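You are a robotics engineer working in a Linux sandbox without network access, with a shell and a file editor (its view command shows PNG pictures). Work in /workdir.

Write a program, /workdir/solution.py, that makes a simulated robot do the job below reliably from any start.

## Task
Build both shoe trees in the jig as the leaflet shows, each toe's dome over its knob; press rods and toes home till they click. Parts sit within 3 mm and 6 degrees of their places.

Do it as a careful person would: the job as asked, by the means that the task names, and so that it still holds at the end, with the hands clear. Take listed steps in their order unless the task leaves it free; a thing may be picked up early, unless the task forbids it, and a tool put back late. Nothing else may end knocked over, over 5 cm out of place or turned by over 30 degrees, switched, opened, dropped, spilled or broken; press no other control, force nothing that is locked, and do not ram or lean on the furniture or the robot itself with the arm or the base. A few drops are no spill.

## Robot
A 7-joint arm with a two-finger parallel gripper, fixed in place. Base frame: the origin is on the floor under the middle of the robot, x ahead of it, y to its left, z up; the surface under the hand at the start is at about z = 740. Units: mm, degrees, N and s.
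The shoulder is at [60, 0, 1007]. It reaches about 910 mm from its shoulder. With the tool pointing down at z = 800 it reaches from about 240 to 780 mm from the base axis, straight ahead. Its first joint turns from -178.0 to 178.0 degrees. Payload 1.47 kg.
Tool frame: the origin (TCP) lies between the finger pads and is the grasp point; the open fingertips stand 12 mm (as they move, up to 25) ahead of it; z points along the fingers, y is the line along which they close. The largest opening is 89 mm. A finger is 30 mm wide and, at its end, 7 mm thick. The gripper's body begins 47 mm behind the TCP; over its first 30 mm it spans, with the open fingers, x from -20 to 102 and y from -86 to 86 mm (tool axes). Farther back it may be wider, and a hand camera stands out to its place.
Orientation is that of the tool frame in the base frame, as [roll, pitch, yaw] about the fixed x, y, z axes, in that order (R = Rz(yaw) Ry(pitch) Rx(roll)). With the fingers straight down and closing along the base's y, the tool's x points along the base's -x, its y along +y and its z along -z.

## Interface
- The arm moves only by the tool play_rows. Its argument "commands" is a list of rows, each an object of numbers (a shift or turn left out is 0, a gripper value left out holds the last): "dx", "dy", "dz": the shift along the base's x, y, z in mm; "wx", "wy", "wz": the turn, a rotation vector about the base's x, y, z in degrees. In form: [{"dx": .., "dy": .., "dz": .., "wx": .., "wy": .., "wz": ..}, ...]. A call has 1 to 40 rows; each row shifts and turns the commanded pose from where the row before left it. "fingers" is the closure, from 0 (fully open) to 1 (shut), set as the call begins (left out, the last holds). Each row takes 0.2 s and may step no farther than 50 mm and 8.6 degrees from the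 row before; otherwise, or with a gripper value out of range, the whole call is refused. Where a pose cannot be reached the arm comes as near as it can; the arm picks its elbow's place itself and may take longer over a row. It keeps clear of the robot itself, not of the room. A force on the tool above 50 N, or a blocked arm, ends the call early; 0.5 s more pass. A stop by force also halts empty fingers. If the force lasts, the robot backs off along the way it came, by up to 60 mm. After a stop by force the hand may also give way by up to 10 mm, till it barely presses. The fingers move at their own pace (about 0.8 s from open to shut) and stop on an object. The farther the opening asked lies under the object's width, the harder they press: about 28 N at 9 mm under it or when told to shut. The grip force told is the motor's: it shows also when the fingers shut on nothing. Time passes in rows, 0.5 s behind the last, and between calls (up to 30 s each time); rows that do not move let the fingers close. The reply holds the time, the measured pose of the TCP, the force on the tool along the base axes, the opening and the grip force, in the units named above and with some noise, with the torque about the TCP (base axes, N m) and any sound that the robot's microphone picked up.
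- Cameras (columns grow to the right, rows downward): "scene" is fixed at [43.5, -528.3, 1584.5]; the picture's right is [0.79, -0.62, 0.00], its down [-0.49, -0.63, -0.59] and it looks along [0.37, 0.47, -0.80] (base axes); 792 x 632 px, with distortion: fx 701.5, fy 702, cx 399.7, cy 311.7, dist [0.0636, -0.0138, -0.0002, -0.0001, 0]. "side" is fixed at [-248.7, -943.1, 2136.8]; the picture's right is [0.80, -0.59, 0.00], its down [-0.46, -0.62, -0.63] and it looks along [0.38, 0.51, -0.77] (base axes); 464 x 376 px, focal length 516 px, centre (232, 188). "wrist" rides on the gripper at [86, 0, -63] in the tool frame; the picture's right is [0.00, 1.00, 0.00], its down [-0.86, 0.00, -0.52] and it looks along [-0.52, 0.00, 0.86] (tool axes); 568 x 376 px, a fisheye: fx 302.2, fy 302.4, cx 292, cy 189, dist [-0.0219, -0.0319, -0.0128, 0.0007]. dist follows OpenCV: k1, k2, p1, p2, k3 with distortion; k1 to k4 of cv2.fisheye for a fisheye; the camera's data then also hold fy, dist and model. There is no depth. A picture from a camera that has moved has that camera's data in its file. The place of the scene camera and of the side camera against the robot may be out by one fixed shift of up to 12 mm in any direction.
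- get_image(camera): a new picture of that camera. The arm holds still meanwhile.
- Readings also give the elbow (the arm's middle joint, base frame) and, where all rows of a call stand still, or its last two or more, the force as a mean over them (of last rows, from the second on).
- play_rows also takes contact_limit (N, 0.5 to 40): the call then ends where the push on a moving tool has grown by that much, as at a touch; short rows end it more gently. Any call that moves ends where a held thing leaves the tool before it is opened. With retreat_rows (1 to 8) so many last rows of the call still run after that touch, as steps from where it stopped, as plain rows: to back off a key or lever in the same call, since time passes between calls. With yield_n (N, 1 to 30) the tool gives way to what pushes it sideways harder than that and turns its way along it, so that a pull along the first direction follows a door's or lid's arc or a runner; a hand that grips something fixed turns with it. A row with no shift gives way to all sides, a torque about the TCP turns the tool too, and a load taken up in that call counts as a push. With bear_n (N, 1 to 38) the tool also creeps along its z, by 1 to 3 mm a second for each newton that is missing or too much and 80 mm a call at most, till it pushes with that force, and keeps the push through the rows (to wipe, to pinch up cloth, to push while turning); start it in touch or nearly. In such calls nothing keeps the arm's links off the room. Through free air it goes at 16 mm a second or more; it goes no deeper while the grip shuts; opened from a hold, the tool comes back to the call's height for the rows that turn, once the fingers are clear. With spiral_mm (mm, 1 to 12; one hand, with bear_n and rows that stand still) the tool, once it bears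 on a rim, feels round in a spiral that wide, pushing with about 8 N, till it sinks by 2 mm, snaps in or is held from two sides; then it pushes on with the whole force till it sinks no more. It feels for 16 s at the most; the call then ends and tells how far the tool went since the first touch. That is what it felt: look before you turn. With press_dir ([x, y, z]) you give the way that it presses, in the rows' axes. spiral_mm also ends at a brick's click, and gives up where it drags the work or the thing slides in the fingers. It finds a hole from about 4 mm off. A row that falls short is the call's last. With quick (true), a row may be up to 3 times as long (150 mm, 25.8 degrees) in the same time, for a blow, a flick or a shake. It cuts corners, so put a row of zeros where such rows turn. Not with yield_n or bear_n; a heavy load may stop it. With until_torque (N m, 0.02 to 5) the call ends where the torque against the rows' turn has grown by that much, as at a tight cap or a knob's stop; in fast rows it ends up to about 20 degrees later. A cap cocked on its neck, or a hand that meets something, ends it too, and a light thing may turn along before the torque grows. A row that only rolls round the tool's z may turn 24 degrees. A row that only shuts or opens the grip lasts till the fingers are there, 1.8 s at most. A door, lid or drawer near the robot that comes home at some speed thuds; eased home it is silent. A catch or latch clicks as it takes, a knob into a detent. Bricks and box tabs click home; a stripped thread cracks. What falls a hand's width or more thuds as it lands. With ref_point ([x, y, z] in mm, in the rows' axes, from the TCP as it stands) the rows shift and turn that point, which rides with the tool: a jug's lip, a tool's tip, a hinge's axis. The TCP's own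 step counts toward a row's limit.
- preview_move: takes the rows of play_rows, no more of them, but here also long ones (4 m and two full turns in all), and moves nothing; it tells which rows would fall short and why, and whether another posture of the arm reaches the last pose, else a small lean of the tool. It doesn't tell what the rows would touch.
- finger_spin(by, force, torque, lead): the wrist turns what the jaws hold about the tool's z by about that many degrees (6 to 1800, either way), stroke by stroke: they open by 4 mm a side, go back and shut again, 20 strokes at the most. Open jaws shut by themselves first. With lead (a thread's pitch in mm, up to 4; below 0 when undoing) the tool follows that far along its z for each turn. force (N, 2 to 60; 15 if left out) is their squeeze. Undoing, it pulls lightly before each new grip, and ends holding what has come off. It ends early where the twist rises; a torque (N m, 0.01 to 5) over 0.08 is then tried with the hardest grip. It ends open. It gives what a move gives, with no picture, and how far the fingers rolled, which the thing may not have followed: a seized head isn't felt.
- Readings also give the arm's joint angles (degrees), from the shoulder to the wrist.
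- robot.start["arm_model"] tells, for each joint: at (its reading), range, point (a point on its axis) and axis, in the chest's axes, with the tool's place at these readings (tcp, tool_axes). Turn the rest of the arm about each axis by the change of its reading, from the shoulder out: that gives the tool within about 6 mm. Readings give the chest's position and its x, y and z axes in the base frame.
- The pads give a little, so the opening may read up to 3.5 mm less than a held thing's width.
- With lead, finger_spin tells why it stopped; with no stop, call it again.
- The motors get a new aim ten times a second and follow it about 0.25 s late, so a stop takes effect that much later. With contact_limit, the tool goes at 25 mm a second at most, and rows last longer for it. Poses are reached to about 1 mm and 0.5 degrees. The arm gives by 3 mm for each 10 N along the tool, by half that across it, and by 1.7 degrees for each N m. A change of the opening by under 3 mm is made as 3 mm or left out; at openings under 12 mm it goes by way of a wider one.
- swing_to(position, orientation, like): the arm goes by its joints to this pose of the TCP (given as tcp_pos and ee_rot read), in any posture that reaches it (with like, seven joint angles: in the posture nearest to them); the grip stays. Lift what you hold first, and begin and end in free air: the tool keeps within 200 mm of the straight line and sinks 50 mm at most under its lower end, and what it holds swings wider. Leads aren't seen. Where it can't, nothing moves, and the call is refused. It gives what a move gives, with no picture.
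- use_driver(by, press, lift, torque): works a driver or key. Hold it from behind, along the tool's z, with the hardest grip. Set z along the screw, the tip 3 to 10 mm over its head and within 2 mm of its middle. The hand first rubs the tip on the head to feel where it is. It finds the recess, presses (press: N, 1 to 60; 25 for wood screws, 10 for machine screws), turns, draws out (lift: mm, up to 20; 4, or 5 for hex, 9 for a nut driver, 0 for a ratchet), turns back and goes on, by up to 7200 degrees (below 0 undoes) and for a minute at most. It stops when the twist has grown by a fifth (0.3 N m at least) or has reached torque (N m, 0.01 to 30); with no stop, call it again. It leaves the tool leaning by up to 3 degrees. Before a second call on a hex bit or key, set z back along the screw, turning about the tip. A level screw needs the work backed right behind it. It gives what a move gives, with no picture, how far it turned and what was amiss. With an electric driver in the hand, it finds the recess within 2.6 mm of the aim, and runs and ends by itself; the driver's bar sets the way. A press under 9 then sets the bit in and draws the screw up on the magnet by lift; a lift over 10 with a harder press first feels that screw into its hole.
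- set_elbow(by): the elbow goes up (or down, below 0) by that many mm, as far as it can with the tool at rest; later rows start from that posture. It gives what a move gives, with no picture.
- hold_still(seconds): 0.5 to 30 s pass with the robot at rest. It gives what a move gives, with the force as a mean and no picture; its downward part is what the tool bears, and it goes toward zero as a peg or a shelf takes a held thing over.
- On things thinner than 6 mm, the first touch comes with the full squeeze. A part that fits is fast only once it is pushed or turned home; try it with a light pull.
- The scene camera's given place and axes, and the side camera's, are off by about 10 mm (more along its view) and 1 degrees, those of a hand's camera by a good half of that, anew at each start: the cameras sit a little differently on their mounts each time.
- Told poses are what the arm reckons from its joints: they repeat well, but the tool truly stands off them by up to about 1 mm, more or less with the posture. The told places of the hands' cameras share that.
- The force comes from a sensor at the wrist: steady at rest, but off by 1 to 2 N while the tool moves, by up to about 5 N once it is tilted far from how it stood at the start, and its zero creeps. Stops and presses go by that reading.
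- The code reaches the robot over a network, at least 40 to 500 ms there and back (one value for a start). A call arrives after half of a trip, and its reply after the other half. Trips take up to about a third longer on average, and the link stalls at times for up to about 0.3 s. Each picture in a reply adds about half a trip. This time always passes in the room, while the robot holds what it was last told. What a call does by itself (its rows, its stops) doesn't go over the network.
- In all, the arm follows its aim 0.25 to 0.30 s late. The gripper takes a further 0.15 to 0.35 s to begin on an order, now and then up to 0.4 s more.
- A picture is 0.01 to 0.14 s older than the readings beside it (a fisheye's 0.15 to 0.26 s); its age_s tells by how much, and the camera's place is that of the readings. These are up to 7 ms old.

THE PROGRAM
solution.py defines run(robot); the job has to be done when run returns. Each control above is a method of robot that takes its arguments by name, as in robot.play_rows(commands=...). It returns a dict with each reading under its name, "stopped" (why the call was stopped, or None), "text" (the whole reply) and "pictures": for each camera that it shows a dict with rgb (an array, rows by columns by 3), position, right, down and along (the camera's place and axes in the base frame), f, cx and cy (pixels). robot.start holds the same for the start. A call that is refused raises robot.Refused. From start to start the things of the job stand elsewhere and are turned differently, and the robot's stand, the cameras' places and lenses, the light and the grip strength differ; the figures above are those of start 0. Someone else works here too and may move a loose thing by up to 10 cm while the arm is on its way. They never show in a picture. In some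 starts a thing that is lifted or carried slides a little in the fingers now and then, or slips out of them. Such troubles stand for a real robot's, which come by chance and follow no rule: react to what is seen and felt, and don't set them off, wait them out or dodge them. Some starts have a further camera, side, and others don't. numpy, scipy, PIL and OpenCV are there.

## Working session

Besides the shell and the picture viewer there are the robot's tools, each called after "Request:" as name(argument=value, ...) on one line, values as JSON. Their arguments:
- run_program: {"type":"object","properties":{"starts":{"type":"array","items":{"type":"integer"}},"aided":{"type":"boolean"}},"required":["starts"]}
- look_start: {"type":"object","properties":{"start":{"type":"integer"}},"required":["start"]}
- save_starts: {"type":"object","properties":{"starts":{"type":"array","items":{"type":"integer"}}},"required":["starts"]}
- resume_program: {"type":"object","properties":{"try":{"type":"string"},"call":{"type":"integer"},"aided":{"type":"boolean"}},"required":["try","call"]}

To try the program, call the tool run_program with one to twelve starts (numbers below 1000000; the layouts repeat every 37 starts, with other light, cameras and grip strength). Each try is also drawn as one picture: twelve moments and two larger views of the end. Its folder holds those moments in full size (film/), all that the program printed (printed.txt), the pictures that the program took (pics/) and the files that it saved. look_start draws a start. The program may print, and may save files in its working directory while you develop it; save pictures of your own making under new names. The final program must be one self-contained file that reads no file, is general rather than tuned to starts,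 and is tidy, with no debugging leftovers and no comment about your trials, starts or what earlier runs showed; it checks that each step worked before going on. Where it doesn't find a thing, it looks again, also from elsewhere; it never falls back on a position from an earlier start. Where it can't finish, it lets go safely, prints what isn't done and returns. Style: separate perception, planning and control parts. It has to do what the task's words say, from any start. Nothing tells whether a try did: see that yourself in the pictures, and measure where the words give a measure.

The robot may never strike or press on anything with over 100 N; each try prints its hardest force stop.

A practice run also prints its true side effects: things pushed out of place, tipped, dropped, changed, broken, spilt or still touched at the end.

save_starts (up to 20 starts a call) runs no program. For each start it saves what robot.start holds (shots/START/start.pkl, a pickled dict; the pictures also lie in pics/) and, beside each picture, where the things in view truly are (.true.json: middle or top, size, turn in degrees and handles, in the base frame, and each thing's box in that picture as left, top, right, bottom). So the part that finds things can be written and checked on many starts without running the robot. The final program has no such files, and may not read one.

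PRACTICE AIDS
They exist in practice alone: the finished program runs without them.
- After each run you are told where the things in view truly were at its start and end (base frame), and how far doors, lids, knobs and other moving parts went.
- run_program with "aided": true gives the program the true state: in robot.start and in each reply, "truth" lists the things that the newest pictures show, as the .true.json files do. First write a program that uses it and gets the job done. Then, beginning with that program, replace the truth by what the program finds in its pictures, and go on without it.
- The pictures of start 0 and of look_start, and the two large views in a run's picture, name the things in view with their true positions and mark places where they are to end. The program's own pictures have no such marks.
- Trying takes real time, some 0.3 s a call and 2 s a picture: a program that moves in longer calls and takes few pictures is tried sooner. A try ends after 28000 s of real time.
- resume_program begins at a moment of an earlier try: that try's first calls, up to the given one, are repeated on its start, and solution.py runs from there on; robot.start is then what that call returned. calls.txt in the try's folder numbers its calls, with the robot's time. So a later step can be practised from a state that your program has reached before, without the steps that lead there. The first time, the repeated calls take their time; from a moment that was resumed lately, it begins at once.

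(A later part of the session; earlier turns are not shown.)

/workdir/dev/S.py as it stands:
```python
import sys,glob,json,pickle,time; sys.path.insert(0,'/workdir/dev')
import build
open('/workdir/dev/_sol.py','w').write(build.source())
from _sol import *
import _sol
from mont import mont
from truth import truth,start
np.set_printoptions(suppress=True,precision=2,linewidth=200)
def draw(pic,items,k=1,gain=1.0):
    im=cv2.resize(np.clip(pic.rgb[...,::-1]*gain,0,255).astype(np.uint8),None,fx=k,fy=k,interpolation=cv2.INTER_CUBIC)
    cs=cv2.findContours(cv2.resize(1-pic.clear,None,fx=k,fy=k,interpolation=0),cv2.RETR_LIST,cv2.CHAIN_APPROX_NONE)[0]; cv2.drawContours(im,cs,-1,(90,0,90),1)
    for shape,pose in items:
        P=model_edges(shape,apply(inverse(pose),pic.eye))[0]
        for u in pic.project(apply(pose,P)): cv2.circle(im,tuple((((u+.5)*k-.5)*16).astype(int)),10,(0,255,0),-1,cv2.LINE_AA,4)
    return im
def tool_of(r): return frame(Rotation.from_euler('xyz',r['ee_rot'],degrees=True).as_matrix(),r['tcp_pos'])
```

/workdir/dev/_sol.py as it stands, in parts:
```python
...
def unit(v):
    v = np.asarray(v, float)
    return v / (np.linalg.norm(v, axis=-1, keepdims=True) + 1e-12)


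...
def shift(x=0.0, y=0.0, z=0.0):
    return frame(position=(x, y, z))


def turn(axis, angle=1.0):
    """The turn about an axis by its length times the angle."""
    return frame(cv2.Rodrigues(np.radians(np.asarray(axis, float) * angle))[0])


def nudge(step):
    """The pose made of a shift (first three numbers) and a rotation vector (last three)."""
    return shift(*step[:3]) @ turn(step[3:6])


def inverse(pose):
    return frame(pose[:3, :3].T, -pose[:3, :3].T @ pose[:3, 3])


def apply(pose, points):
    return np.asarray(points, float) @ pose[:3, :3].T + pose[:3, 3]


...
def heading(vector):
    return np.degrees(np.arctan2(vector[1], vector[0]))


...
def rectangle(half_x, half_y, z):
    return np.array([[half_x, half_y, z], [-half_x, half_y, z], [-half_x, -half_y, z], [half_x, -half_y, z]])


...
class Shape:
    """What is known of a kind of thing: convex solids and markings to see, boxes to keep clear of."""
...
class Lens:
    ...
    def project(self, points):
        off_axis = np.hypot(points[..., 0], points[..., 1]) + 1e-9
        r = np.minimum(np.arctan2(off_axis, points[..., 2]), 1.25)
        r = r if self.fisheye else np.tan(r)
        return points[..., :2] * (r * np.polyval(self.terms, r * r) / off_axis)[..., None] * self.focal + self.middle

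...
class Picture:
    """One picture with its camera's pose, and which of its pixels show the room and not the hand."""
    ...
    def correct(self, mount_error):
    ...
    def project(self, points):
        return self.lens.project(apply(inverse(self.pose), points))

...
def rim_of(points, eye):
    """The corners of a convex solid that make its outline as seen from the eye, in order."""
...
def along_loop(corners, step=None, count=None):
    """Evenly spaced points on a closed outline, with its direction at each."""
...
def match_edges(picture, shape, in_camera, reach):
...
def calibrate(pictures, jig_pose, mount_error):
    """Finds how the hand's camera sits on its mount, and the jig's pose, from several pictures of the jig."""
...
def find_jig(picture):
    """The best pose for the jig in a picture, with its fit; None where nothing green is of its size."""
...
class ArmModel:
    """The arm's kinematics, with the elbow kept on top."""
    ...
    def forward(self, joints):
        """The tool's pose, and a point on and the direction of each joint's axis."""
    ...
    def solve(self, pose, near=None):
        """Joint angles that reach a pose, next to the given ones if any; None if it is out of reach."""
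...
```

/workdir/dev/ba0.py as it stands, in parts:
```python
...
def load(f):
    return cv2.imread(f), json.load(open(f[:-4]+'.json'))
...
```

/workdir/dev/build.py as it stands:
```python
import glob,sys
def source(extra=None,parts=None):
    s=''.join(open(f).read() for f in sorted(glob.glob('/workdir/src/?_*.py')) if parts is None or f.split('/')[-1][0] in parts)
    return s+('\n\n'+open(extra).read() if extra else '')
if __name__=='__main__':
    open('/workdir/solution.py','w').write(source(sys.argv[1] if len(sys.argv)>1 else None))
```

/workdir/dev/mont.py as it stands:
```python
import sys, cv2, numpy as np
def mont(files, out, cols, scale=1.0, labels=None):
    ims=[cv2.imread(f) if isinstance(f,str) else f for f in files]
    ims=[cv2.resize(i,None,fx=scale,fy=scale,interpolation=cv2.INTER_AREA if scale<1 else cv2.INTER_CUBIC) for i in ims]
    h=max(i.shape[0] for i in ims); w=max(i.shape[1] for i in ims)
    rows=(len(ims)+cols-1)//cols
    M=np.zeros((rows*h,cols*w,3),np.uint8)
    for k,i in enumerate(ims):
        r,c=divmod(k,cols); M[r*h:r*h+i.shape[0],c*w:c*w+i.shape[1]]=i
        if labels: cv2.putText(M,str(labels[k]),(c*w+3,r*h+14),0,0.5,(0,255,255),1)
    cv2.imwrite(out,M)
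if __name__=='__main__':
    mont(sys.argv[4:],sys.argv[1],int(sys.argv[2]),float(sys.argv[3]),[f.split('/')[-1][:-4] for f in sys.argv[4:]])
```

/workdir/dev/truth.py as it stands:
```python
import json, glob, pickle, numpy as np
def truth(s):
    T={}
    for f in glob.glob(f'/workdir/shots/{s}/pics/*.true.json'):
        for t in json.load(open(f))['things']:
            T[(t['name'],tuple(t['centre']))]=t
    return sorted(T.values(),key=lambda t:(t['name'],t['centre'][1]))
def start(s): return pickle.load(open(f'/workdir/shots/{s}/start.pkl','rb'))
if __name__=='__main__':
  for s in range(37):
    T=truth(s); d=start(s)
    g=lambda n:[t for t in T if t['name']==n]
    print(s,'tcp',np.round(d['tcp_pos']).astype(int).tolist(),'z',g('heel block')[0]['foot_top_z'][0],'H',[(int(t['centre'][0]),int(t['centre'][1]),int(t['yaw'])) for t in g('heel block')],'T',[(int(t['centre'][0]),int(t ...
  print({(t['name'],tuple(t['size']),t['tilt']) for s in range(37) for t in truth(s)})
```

View /workdir/out/m1.png

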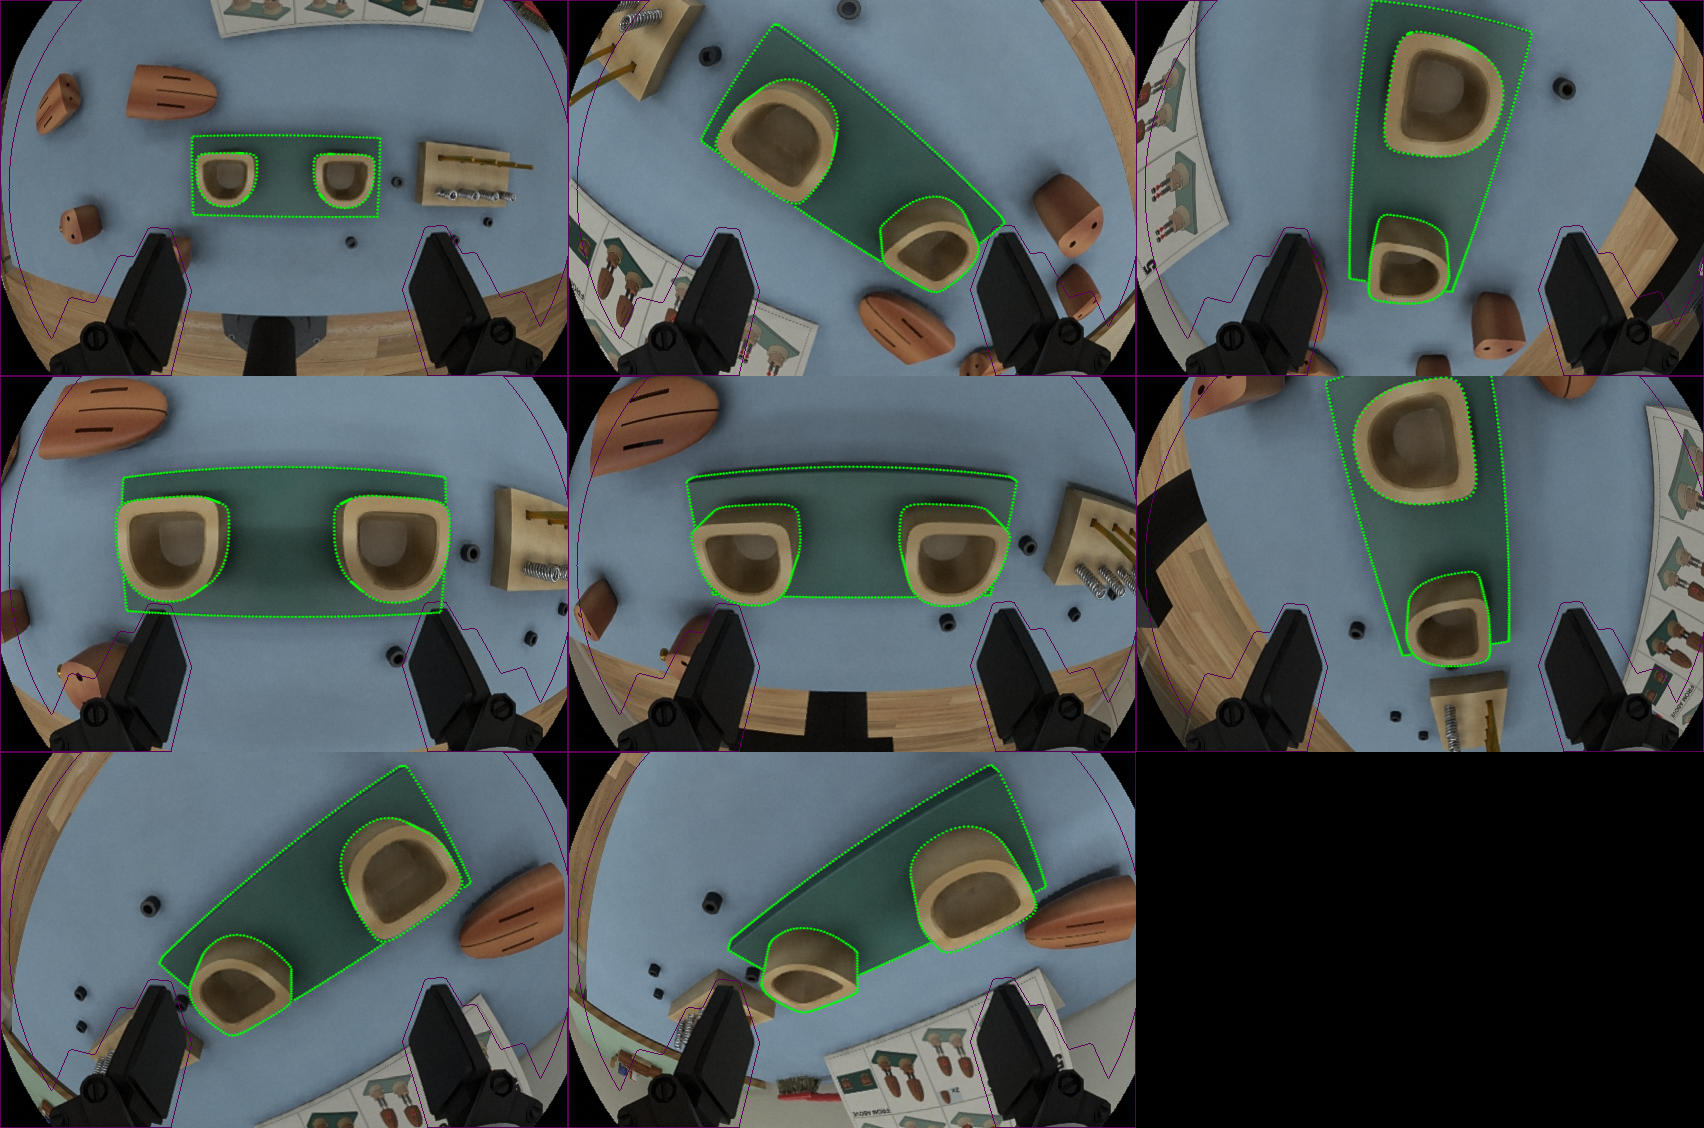

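```bash
cd /workdir && cat > dev/t_jig.py <<'E'
import sys; sys.path.insert(0,'dev')
from S import *
from scipy.optimize import least_squares
from scipy.spatial import cKDTree
def dsec(h,flat,dome,z,p1,p2,y0,count=60):
    t=np.arange(count)*2*np.pi/count
    power=np.where(np.sin(t)>=0,p1,p2)
    x=np.sign(np.cos(t))*np.abs(np.cos(t))**power
    y=y0+np.where(np.sin(t)>=0,1-y0,-y0)*np.abs(np.sin(t))**power
    return np.c_[h*x,flat+(dome-flat)*y,np.full(count,z)]
def mk(p):
    L,W,pl,rim,h,flat,dome,sx,p1,p2,y0,bias=p
    plate=np.vstack([rectangle(L/2,W/2,z) for z in (0,pl)])
    sol=[(plate,'green')]
    for x in (-sx,sx): sol.append((np.vstack([dsec(h,flat,dome,z,p1,p2,y0)+x*X for z in (pl,rim)]),'beige'))
    return Shape('jig',sol,[],[],(),{})
p=np.array([260,110,12,49,37,-31,36,75,.84,.41,.29,0.])
D=[]
for s in (1,2,5):
    log=pickle.load(open(f'runs/007_start{s}/log.pkl','rb'))
    pics=[Picture(*l) for l in log[:8]]
    jig,f=find_jig(pics[0]); me,jp,fit=calibrate(pics,jig,np.eye(4))
    for q in pics: q.correct(me)
    D.append((pics,shift(*jp[:2,3],740)@turn(Z,heading(jp[:,0])),fit.values[:6]))
x=np.r_[p,np.concatenate([np.r_[d[2],0,0,0] for d in D])]
def cams(x):
    for k,(pics,jp,_) in enumerate(D):
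        v=x[12+9*k:21+9*k]
        for q in pics: yield q,inverse(q.told@nudge(v[:6]))@jp@nudge([v[6],v[7],0,0,0,v[8]])
for it in range(3):
    sh=mk(x[:12]); M=[match_edges(q,sh,T,4 if it==0 else 2) for q,T in cams(x)]
    def res(x):
        sh=mk(x[:12]); out=[]
        for (q,T),m in zip(cams(x),M):
            eye=inverse(T)[:3,3]; P=[];Dn=[]
            for s,_ in sh.solids:
                a,d=along_loop(rim_of(s,eye),count=500); P.append(a);Dn.append(d)
            P=np.vstack(P);Dn=np.vstack(Dn)
            i=cKDTree(P).query(m.points)[1]
            u=q.lens.project(apply(T,P[i])); t=unit(q.lens.project(apply(T,P[i]+.2*Dn[i]))-u); n=t[:,::-1]*(1,-1); n*=np.sign((n*m.normals).sum(1))[:,None]
            out.append(((u-m.pixels)*n).sum(1))
        return np.concatenate(out)
    st=np.r_[[.05]*8,.005,.005,.005,.05,np.tile([.05,.05,.05,.01,.01,.01,.05,.05,.01],3)]
    for g in range(2):
        r=res(x); J=np.array([(res(x+np.eye(len(x))[k]*st[k])-r)/st[k] for k in range(len(x))]).T
        dx=np.zeros(len(x))
        for _ in range(5):
            w=1/(1+((r+J@dx)/.4)**2); dx=-np.linalg.solve(J.T@(J*w[:,None])+1e-3*np.eye(len(x)),J.T@(w*r))
        x=x+dx
    print(x[:12],np.median(np.abs(res(x)))); print(x[12:].reshape(3,9))
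E
python3 dev/t_jig.py
```

```text
[261.1  110.05  14.86  49.37  37.32 -31.28  36.36  75.64   0.85   0.41   0.36   0.  ] 0.27709216534796594
[[-2.7   6.49  3.04 -0.49  0.34  0.06  0.14  0.01  0.2 ]
 [ 3.25 -5.16  0.7   0.1   0.38 -0.35  0.16 -0.43  0.2 ]
 [-0.01 -1.15  7.95  0.41  0.06  0.25 -0.13 -0.21  0.35]]
[261.78 110.33  14.89  49.49  37.42 -31.35  36.49  75.83   0.86   0.41   0.36   0.  ] 0.26963802775567813
[[-2.65  6.55  2.39 -0.49  0.32  0.08  0.16 -0.02  0.19]
 [ 3.27 -5.12  0.1   0.1   0.37 -0.35  0.17 -0.51  0.21]
 [-0.01 -1.1   7.34  0.42  0.07  0.24 -0.17 -0.23  0.36]]
[261.77 110.31  14.91  49.5   37.42 -31.35  36.49  75.83   0.86   0.41   0.36   0.  ] 0.26904769321547434
[[-2.65  6.56  2.4  -0.49  0.32  0.08  0.16 -0.02  0.18]
 [ 3.28 -5.12  0.1   0.1   0.37 -0.35  0.17 -0.51  0.21]
 [-0.   -1.1   7.34  0.41  0.06  0.24 -0.16 -0.22  0.36]]
```

```bash
cd /workdir && sed -i 's/for l in log\[:8\]\]/for l in log[:8]+log[9:12]]/; s/p=np.array(\[260,110,12,49,37,-31,36,75,.84,.41,.29,0.\])/p=np.array([260,110,15,49,37,-31,36,75,.84,.41,.36,0.])/' dev/t_jig.py && sed -i 's/out.append(((u-m.pixels)\*n).sum(1))/out.append(((u-m.pixels)*n).sum(1)+x[11])/' dev/t_jig.py && python3 dev/t_jig.py
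```

```text
[259.11 109.25  15.03  49.25  37.01 -31.02  36.09  75.11   0.86   0.41   0.36   0.08] 0.27496998464812566
[[-2.74  6.46  4.57 -0.49  0.35  0.01  0.08  0.02  0.01]
 [ 3.   -5.35  2.23  0.03  0.44 -0.36  0.02 -0.22  0.02]
 [ 0.1  -1.31  9.49  0.35  0.04  0.42 -0.04 -0.15  0.03]]
[259.06 109.2   15.02  49.23  36.98 -30.99  36.08  75.1    0.86   0.41   0.36   0.09] 0.271821322135123
[[-2.74  6.46  4.63 -0.49  0.35  0.01  0.08  0.01  0.01]
 [ 3.   -5.36  2.3   0.03  0.44 -0.36  0.03 -0.21  0.03]
 [ 0.12 -1.32  9.53  0.35  0.03  0.41 -0.04 -0.15  0.03]]
[259.1  109.21  15.02  49.23  36.99 -31.    36.09  75.1    0.86   0.41   0.36   0.08] 0.2722638516071401
[[-2.74  6.46  4.61 -0.49  0.35  0.01  0.08  0.01  0.01]
 [ 3.   -5.36  2.28  0.03  0.44 -0.36  0.03 -0.21  0.03]
 [ 0.12 -1.31  9.52  0.35  0.04  0.41 -0.04 -0.15  0.03]]
```

```bash
cd /workdir && cat runs/007_start2/printed.txt | cut -c1-220 | head -40; python3 - <<'E'
import sys; sys.path.insert(0,'dev')
from S import *
for s in (0,5,17):
    d=start(s); print({k:(np.round(v,3).tolist()) for k,v in d['arm_model'].items()} if s==0 else '', d['chest position'], d['chest axes'])
    a=ArmModel(d); print(a.forward(np.zeros(7))[0].round(2)); print(np.c_[a.forward(np.zeros(7))[1].round(1),a.forward(np.zeros(7))[2].round(3)])
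print(np.array([start(s)['chest position'] for s in range(37)]).T)
E
```

```text
None 1.6 [ 0.   0.3 -0.3] [-0.32 -0.19  0.02] [ 58. -19.   0. 128.  -7.  47.  16.] [ 61.3 -18.5  -2.4 127.8  -8.9  46.9  17.6]
   zero [-0.1  0.2 -0.3] [-0.32 -0.19  0.02]
   zero [ 0.   0.2 -0.3] [-0.32 -0.19  0.02]
   fix [ 0.   0.1 -0.3] [ 0.13 -0.    0.03]
   fix [ 0.6 -0.9 -0.4] [ 0.13 -0.    0.03]
None 5.9 [-0.8 -0.1 -0.1] [ 0.4  -0.03 -0.02] [ 54.   2.   0. 126.  -0.  51. 148.] [ 4.700e+01  1.900e+00  7.300e+00  1.269e+02 -1.000e-01  5.090e+01
  1.485e+02]
   zero [-0.8 -0.   0.1] [ 0.39 -0.13  0.08]
   zero [-0.8 -0.   0.1] [ 0.39 -0.13  0.08]
   fix [0.6 0.5 0.1] [-0.19  0.21  0.08]
   fix [-0.8 -0.1  0. ] [-0.01 -0.2   0.08]
None 3.7 [0.9 0.2 0. ] [-0.11  0.2  -0.22] [ 52.   7.   0. 120.  -0.  53.  87.] [ 43.2   7.7   9.4 119.5  -1.5  53.1  87.8]
None 4.7 [-0.6 -0.6 -0.4] [0.05 0.2  0.07] [ 56.  -6.   0. 150. -20.  13.  29.] [ 45.3  -6.4  11.3 149.9 -15.2  12.3  25.2]
None 2.9 [ 0.3  1.  -0.1] [-0.21 -0.36 -0.02] [ 56.  13.   0. 113.  -0.  54.  10.] [ 45.1  13.3  11.4 112.4  -3.6  54.6  12.5]
None 4.3 [-0.1 -0.7  0. ] [-0.34  0.13 -0.02] [ 60.   9.   0. 117.  -0.  53. -66.] [ 39.2  10.2  21.5 117.   -4.7  54.  -62.5]
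None 4.1 [-0.1 -0.1  0. ] [-0.1  -0.01 -0.02] [  59.    4.    0.  125.   -0.   52. -126.] [  33.7    4.1   26.   124.5   -2.4   51.9 -124.6]
None 2.7 [-0.6  0.6  0.3] [-0.01  0.1  -0.02] [ 70.  -3.   0. 139. -29.  39. -93.] [ 39.3  -3.6  30.8 139.2 -26.6  38.1 -95.3]
None 6.2 [ 0.  -0.6  0.1] [-0.11 -0.4  -0.09] [  6.  -1.   0. 113.  21.  51. -51.] [  7.4  -1.6  -1.7 113.4  20.5  50.  -50.8]
None 3.3 [-0.4  0.2 -0.8] [0.13 0.13 0.17] [ 29. -21.   0. 134.  10.  43. -22.] [ 21.4 -20.7   7.  133.5  14.3  44.  -25.7]
None 3.3 [ 0.4 -0.4  0.5] [-0.15  0.27 -0.17] [ 59. -22.   0. 135.  -8.  43.  18.] [ 27.  -25.   28.4 134.3  10.9  43.9   3.7]
None 3.5 [-0.   0.2  0.4] [ 0.2   0.06 -0.03] [ 84.  -4.   0. 116. -20.  49.  48.] [ 23.   -8.9  57.7 117.1  -9.3  47.3  41. ]
None 3.3 [ 0.1 -0.1 -0.4] [-0.25 -0.26 -0.18] [ 99.  25.   0.  77. -22.  64.  61.] [ 66.3  33.7  49.9  74.8 -49.5  74.8  73.4]Traceback (most recent call last):
  File "<stdin>", line 4, in <module>
    return _wrapfunc(a, 'round', decimals=decimals, out=out)
    return _wrapit(obj, method, *args, **kwds)
    result = getattr(arr, method)(*args, **kwds)
numpy._core._exceptions._UFuncOutputCastingError: Cannot cast ufunc 'multiply' output from dtype('float64') to dtype('bool') with casting rule 'same_kind'
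```

```bash
cd /workdir && python3 - <<'E'
import sys; sys.path.insert(0,'dev')
from S import *
for s in (0,5,17):
    d=start(s); print(d['arm_model'] if s==0 else '', d['chest position'], d['chest axes'])
    a=ArmModel(d); print(a.forward(np.zeros(7))[0].round(2)); print(np.c_[a.forward(np.zeros(7))[1].round(1),a.forward(np.zeros(7))[2].round(3)])
print(np.array([start(s)['chest position'] for s in range(37)]).T)
E
```

```text
{'at': [79.96, 59.77, -119.87, 116.25, 49.48, 99.59, 131.97], 'range': [[-175.0, 175.0], [-116.0, 118.0], [-175.0, 175.0], [-3.0, 181.0], [-175.0, 175.0], [-95.0, 178.0], [-175.0, 175.0]], 'point': [[60.0, 0.0, 0.0], [60.0, 0.0, 0.0], [104.1, 249.3, 147.5], [146.7, 228.4, 170.1], [411.0, 22.7, 275.8], [411.0, 22.7, 275.8], [461.7, -33.4, 178.5]], 'axis': [[0.0, 0.0, 1.0], [-0.9847, 0.1743, 0.0], [0.1506, 0.8508, 0.5035], [0.5665, 0.3431, -0.7492], [0.66, -0.7333, 0.1632], [0.7431, 0.6692, 0.0012], [-0.0014, 0.0034, -1.0]], 'slides': [False, False, False, False, False, False, False], 'tcp': [461.5, -32.9, 28.7], 'tool_axes': [[-1.0, -0.0005, 0.0014], [-0.0005, 1.0, 0.0034], [-0.0014, 0.0034, -1.0]]} [-0.1, 0.0, 1007.0] [[1.0, 0.0004, 0.0], [-0.0004, 1.0, 0.0], [0.0, 0.0, 1.0]]
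[[  -1.      0.      0.    -40.97]
 [  -0.     -1.      0.      0.05]
 [   0.      0.      1.   1889.4 ]
 [   0.      0.      0.      1.  ]]
[[  59.9    0.  1007.     0.     0.     1. ]
 [  59.9    0.  1007.    -0.     1.     0. ]
 [  59.9    0.1 1300.    -0.    -0.     1. ]
 [ 112.5    0.1 1300.    -0.     1.     0. ]
 [  35.     0.  1642.6    0.     0.     1. ]
 [  35.     0.  1642.6   -0.     1.    -0. ]
 [ -41.     0.  1739.6    0.     0.     1. ]]
 [-0.0, -0.0, 1006.9] [[1.0, 0.0, 0.0], [0.0, 1.0, 0.0], [0.0, 0.0, 1.0]]
[[  -1.     -0.      0.    -41.02]
 [   0.     -1.      0.      0.08]
 [   0.      0.      1.   1889.11]
 [   0.      0.      0.      1.  ]]
[[  60.     0.  1006.9    0.     0.     1. ]
 [  60.     0.  1006.9    0.     1.     0. ]
 [  60.    -0.  1299.9    0.     0.     1. ]
 [ 112.5   -0.  1299.9    0.     1.     0. ]
 [  35.     0.  1642.4    0.    -0.     1. ]
 [  35.     0.  1642.4    0.     1.    -0. ]
 [ -41.     0.  1739.3    0.     0.     1. ]]
 [-0.1, -0.1, 1007.0] [[1.0, 0.0, 0.0], [0.0, 1.0, 0.0], [0.0, 0.0, 1.0]]
[[  -1.      0.      0.    -41.03]
 [  -0.     -1.      0.     -0.11]
 [   0.      0.      1.   1889.29]
 [   0.      0.      0.      1.  ]]
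[[  59.9   -0.1 1007.     0.     0.     1. ]
 [  59.9   -0.1 1007.    -0.     1.     0. ]
 [  59.9   -0.1 1300.     0.     0.     1. ]
 [ 112.4   -0.2 1300.    -0.     1.     0. ]
 [  35.    -0.2 1642.5   -0.    -0.     1. ]
 [  35.    -0.2 1642.5    0.     1.    -0. ]
 [ -41.    -0.2 1739.5    0.     0.     1. ]]
[[  -0.1   -0.1   -0.    -0.1   -0.1   -0.     0.2    0.1   -0.1    0.2   -0.1   -0.1    0.     0.2   -0.1    0.    -0.1   -0.1    0.2   -0.1   -0.     0.2    0.     0.1   -0.    -0.    -0.    -0.
     0.     0.1    0.     0.1   -0.    -0.1   -0.     0.1   -0.1]
 [   0.     0.2    0.    -0.2   -0.1   -0.    -0.     0.    -0.1    0.    -0.2    0.1    0.     0.1    0.1    0.     0.1   -0.1   -0.1    0.1   -0.1   -0.1    0.     0.1   -0.     0.1    0.2    0.2
     0.1   -0.1    0.     0.1   -0.2   -0.1   -0.    -0.     0.1]
 [1007.  1007.2 1006.8 1006.9 1007.2 1006.9 1007.2 1007.1 1007.  1007.  1007.1 1007.1 1007.  1007.  1007.  1007.  1007.1 1007.  1007.1 1007.1 1006.9 1006.9 1007.1 1007.  1007.1 1007.1 1006.9 1007.
  1007.1 1007.1 1007.1 1006.9 1007.  1007.  1006.9 1007.2 1007. ]]
```

```bash
cd /workdir && ls runs/005_start0/pics | grep png | tr '\n' ' '; python3 - <<'E'
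import sys; sys.path.insert(0,'dev')
from S import *
ims=[]
for s in (1,2):
    log=pickle.load(open(f'runs/007_start{s}/log.pkl','rb'))
    ims+=[l[0]['rgb'][...,::-1].copy() for l in [log[0]]+log[8:]]
mont(ims,'out/m1.png',3)
E
```

```text
000_scene.png 000_side.png 000_wrist.png 005_wrist.png 008_wrist.png 012_wrist.png 015_wrist.png 019_wrist.png 022_wrist.png 029_wrist.png 035_wrist.png 041_wrist.png 047_wrist.png 054_wrist.png 060_wrist.png 066_wrist.png 072_wrist.png 078_wrist.png 084_wrist.png 090_wrist.png 096_wrist.png 102_wrist.png 108_wrist.png 114_wrist.png 120_wrist.png 125_wrist.png 131_wrist.png 137_wrist.png 143_wrist.png 148_wrist.png 154_wrist.png 
```

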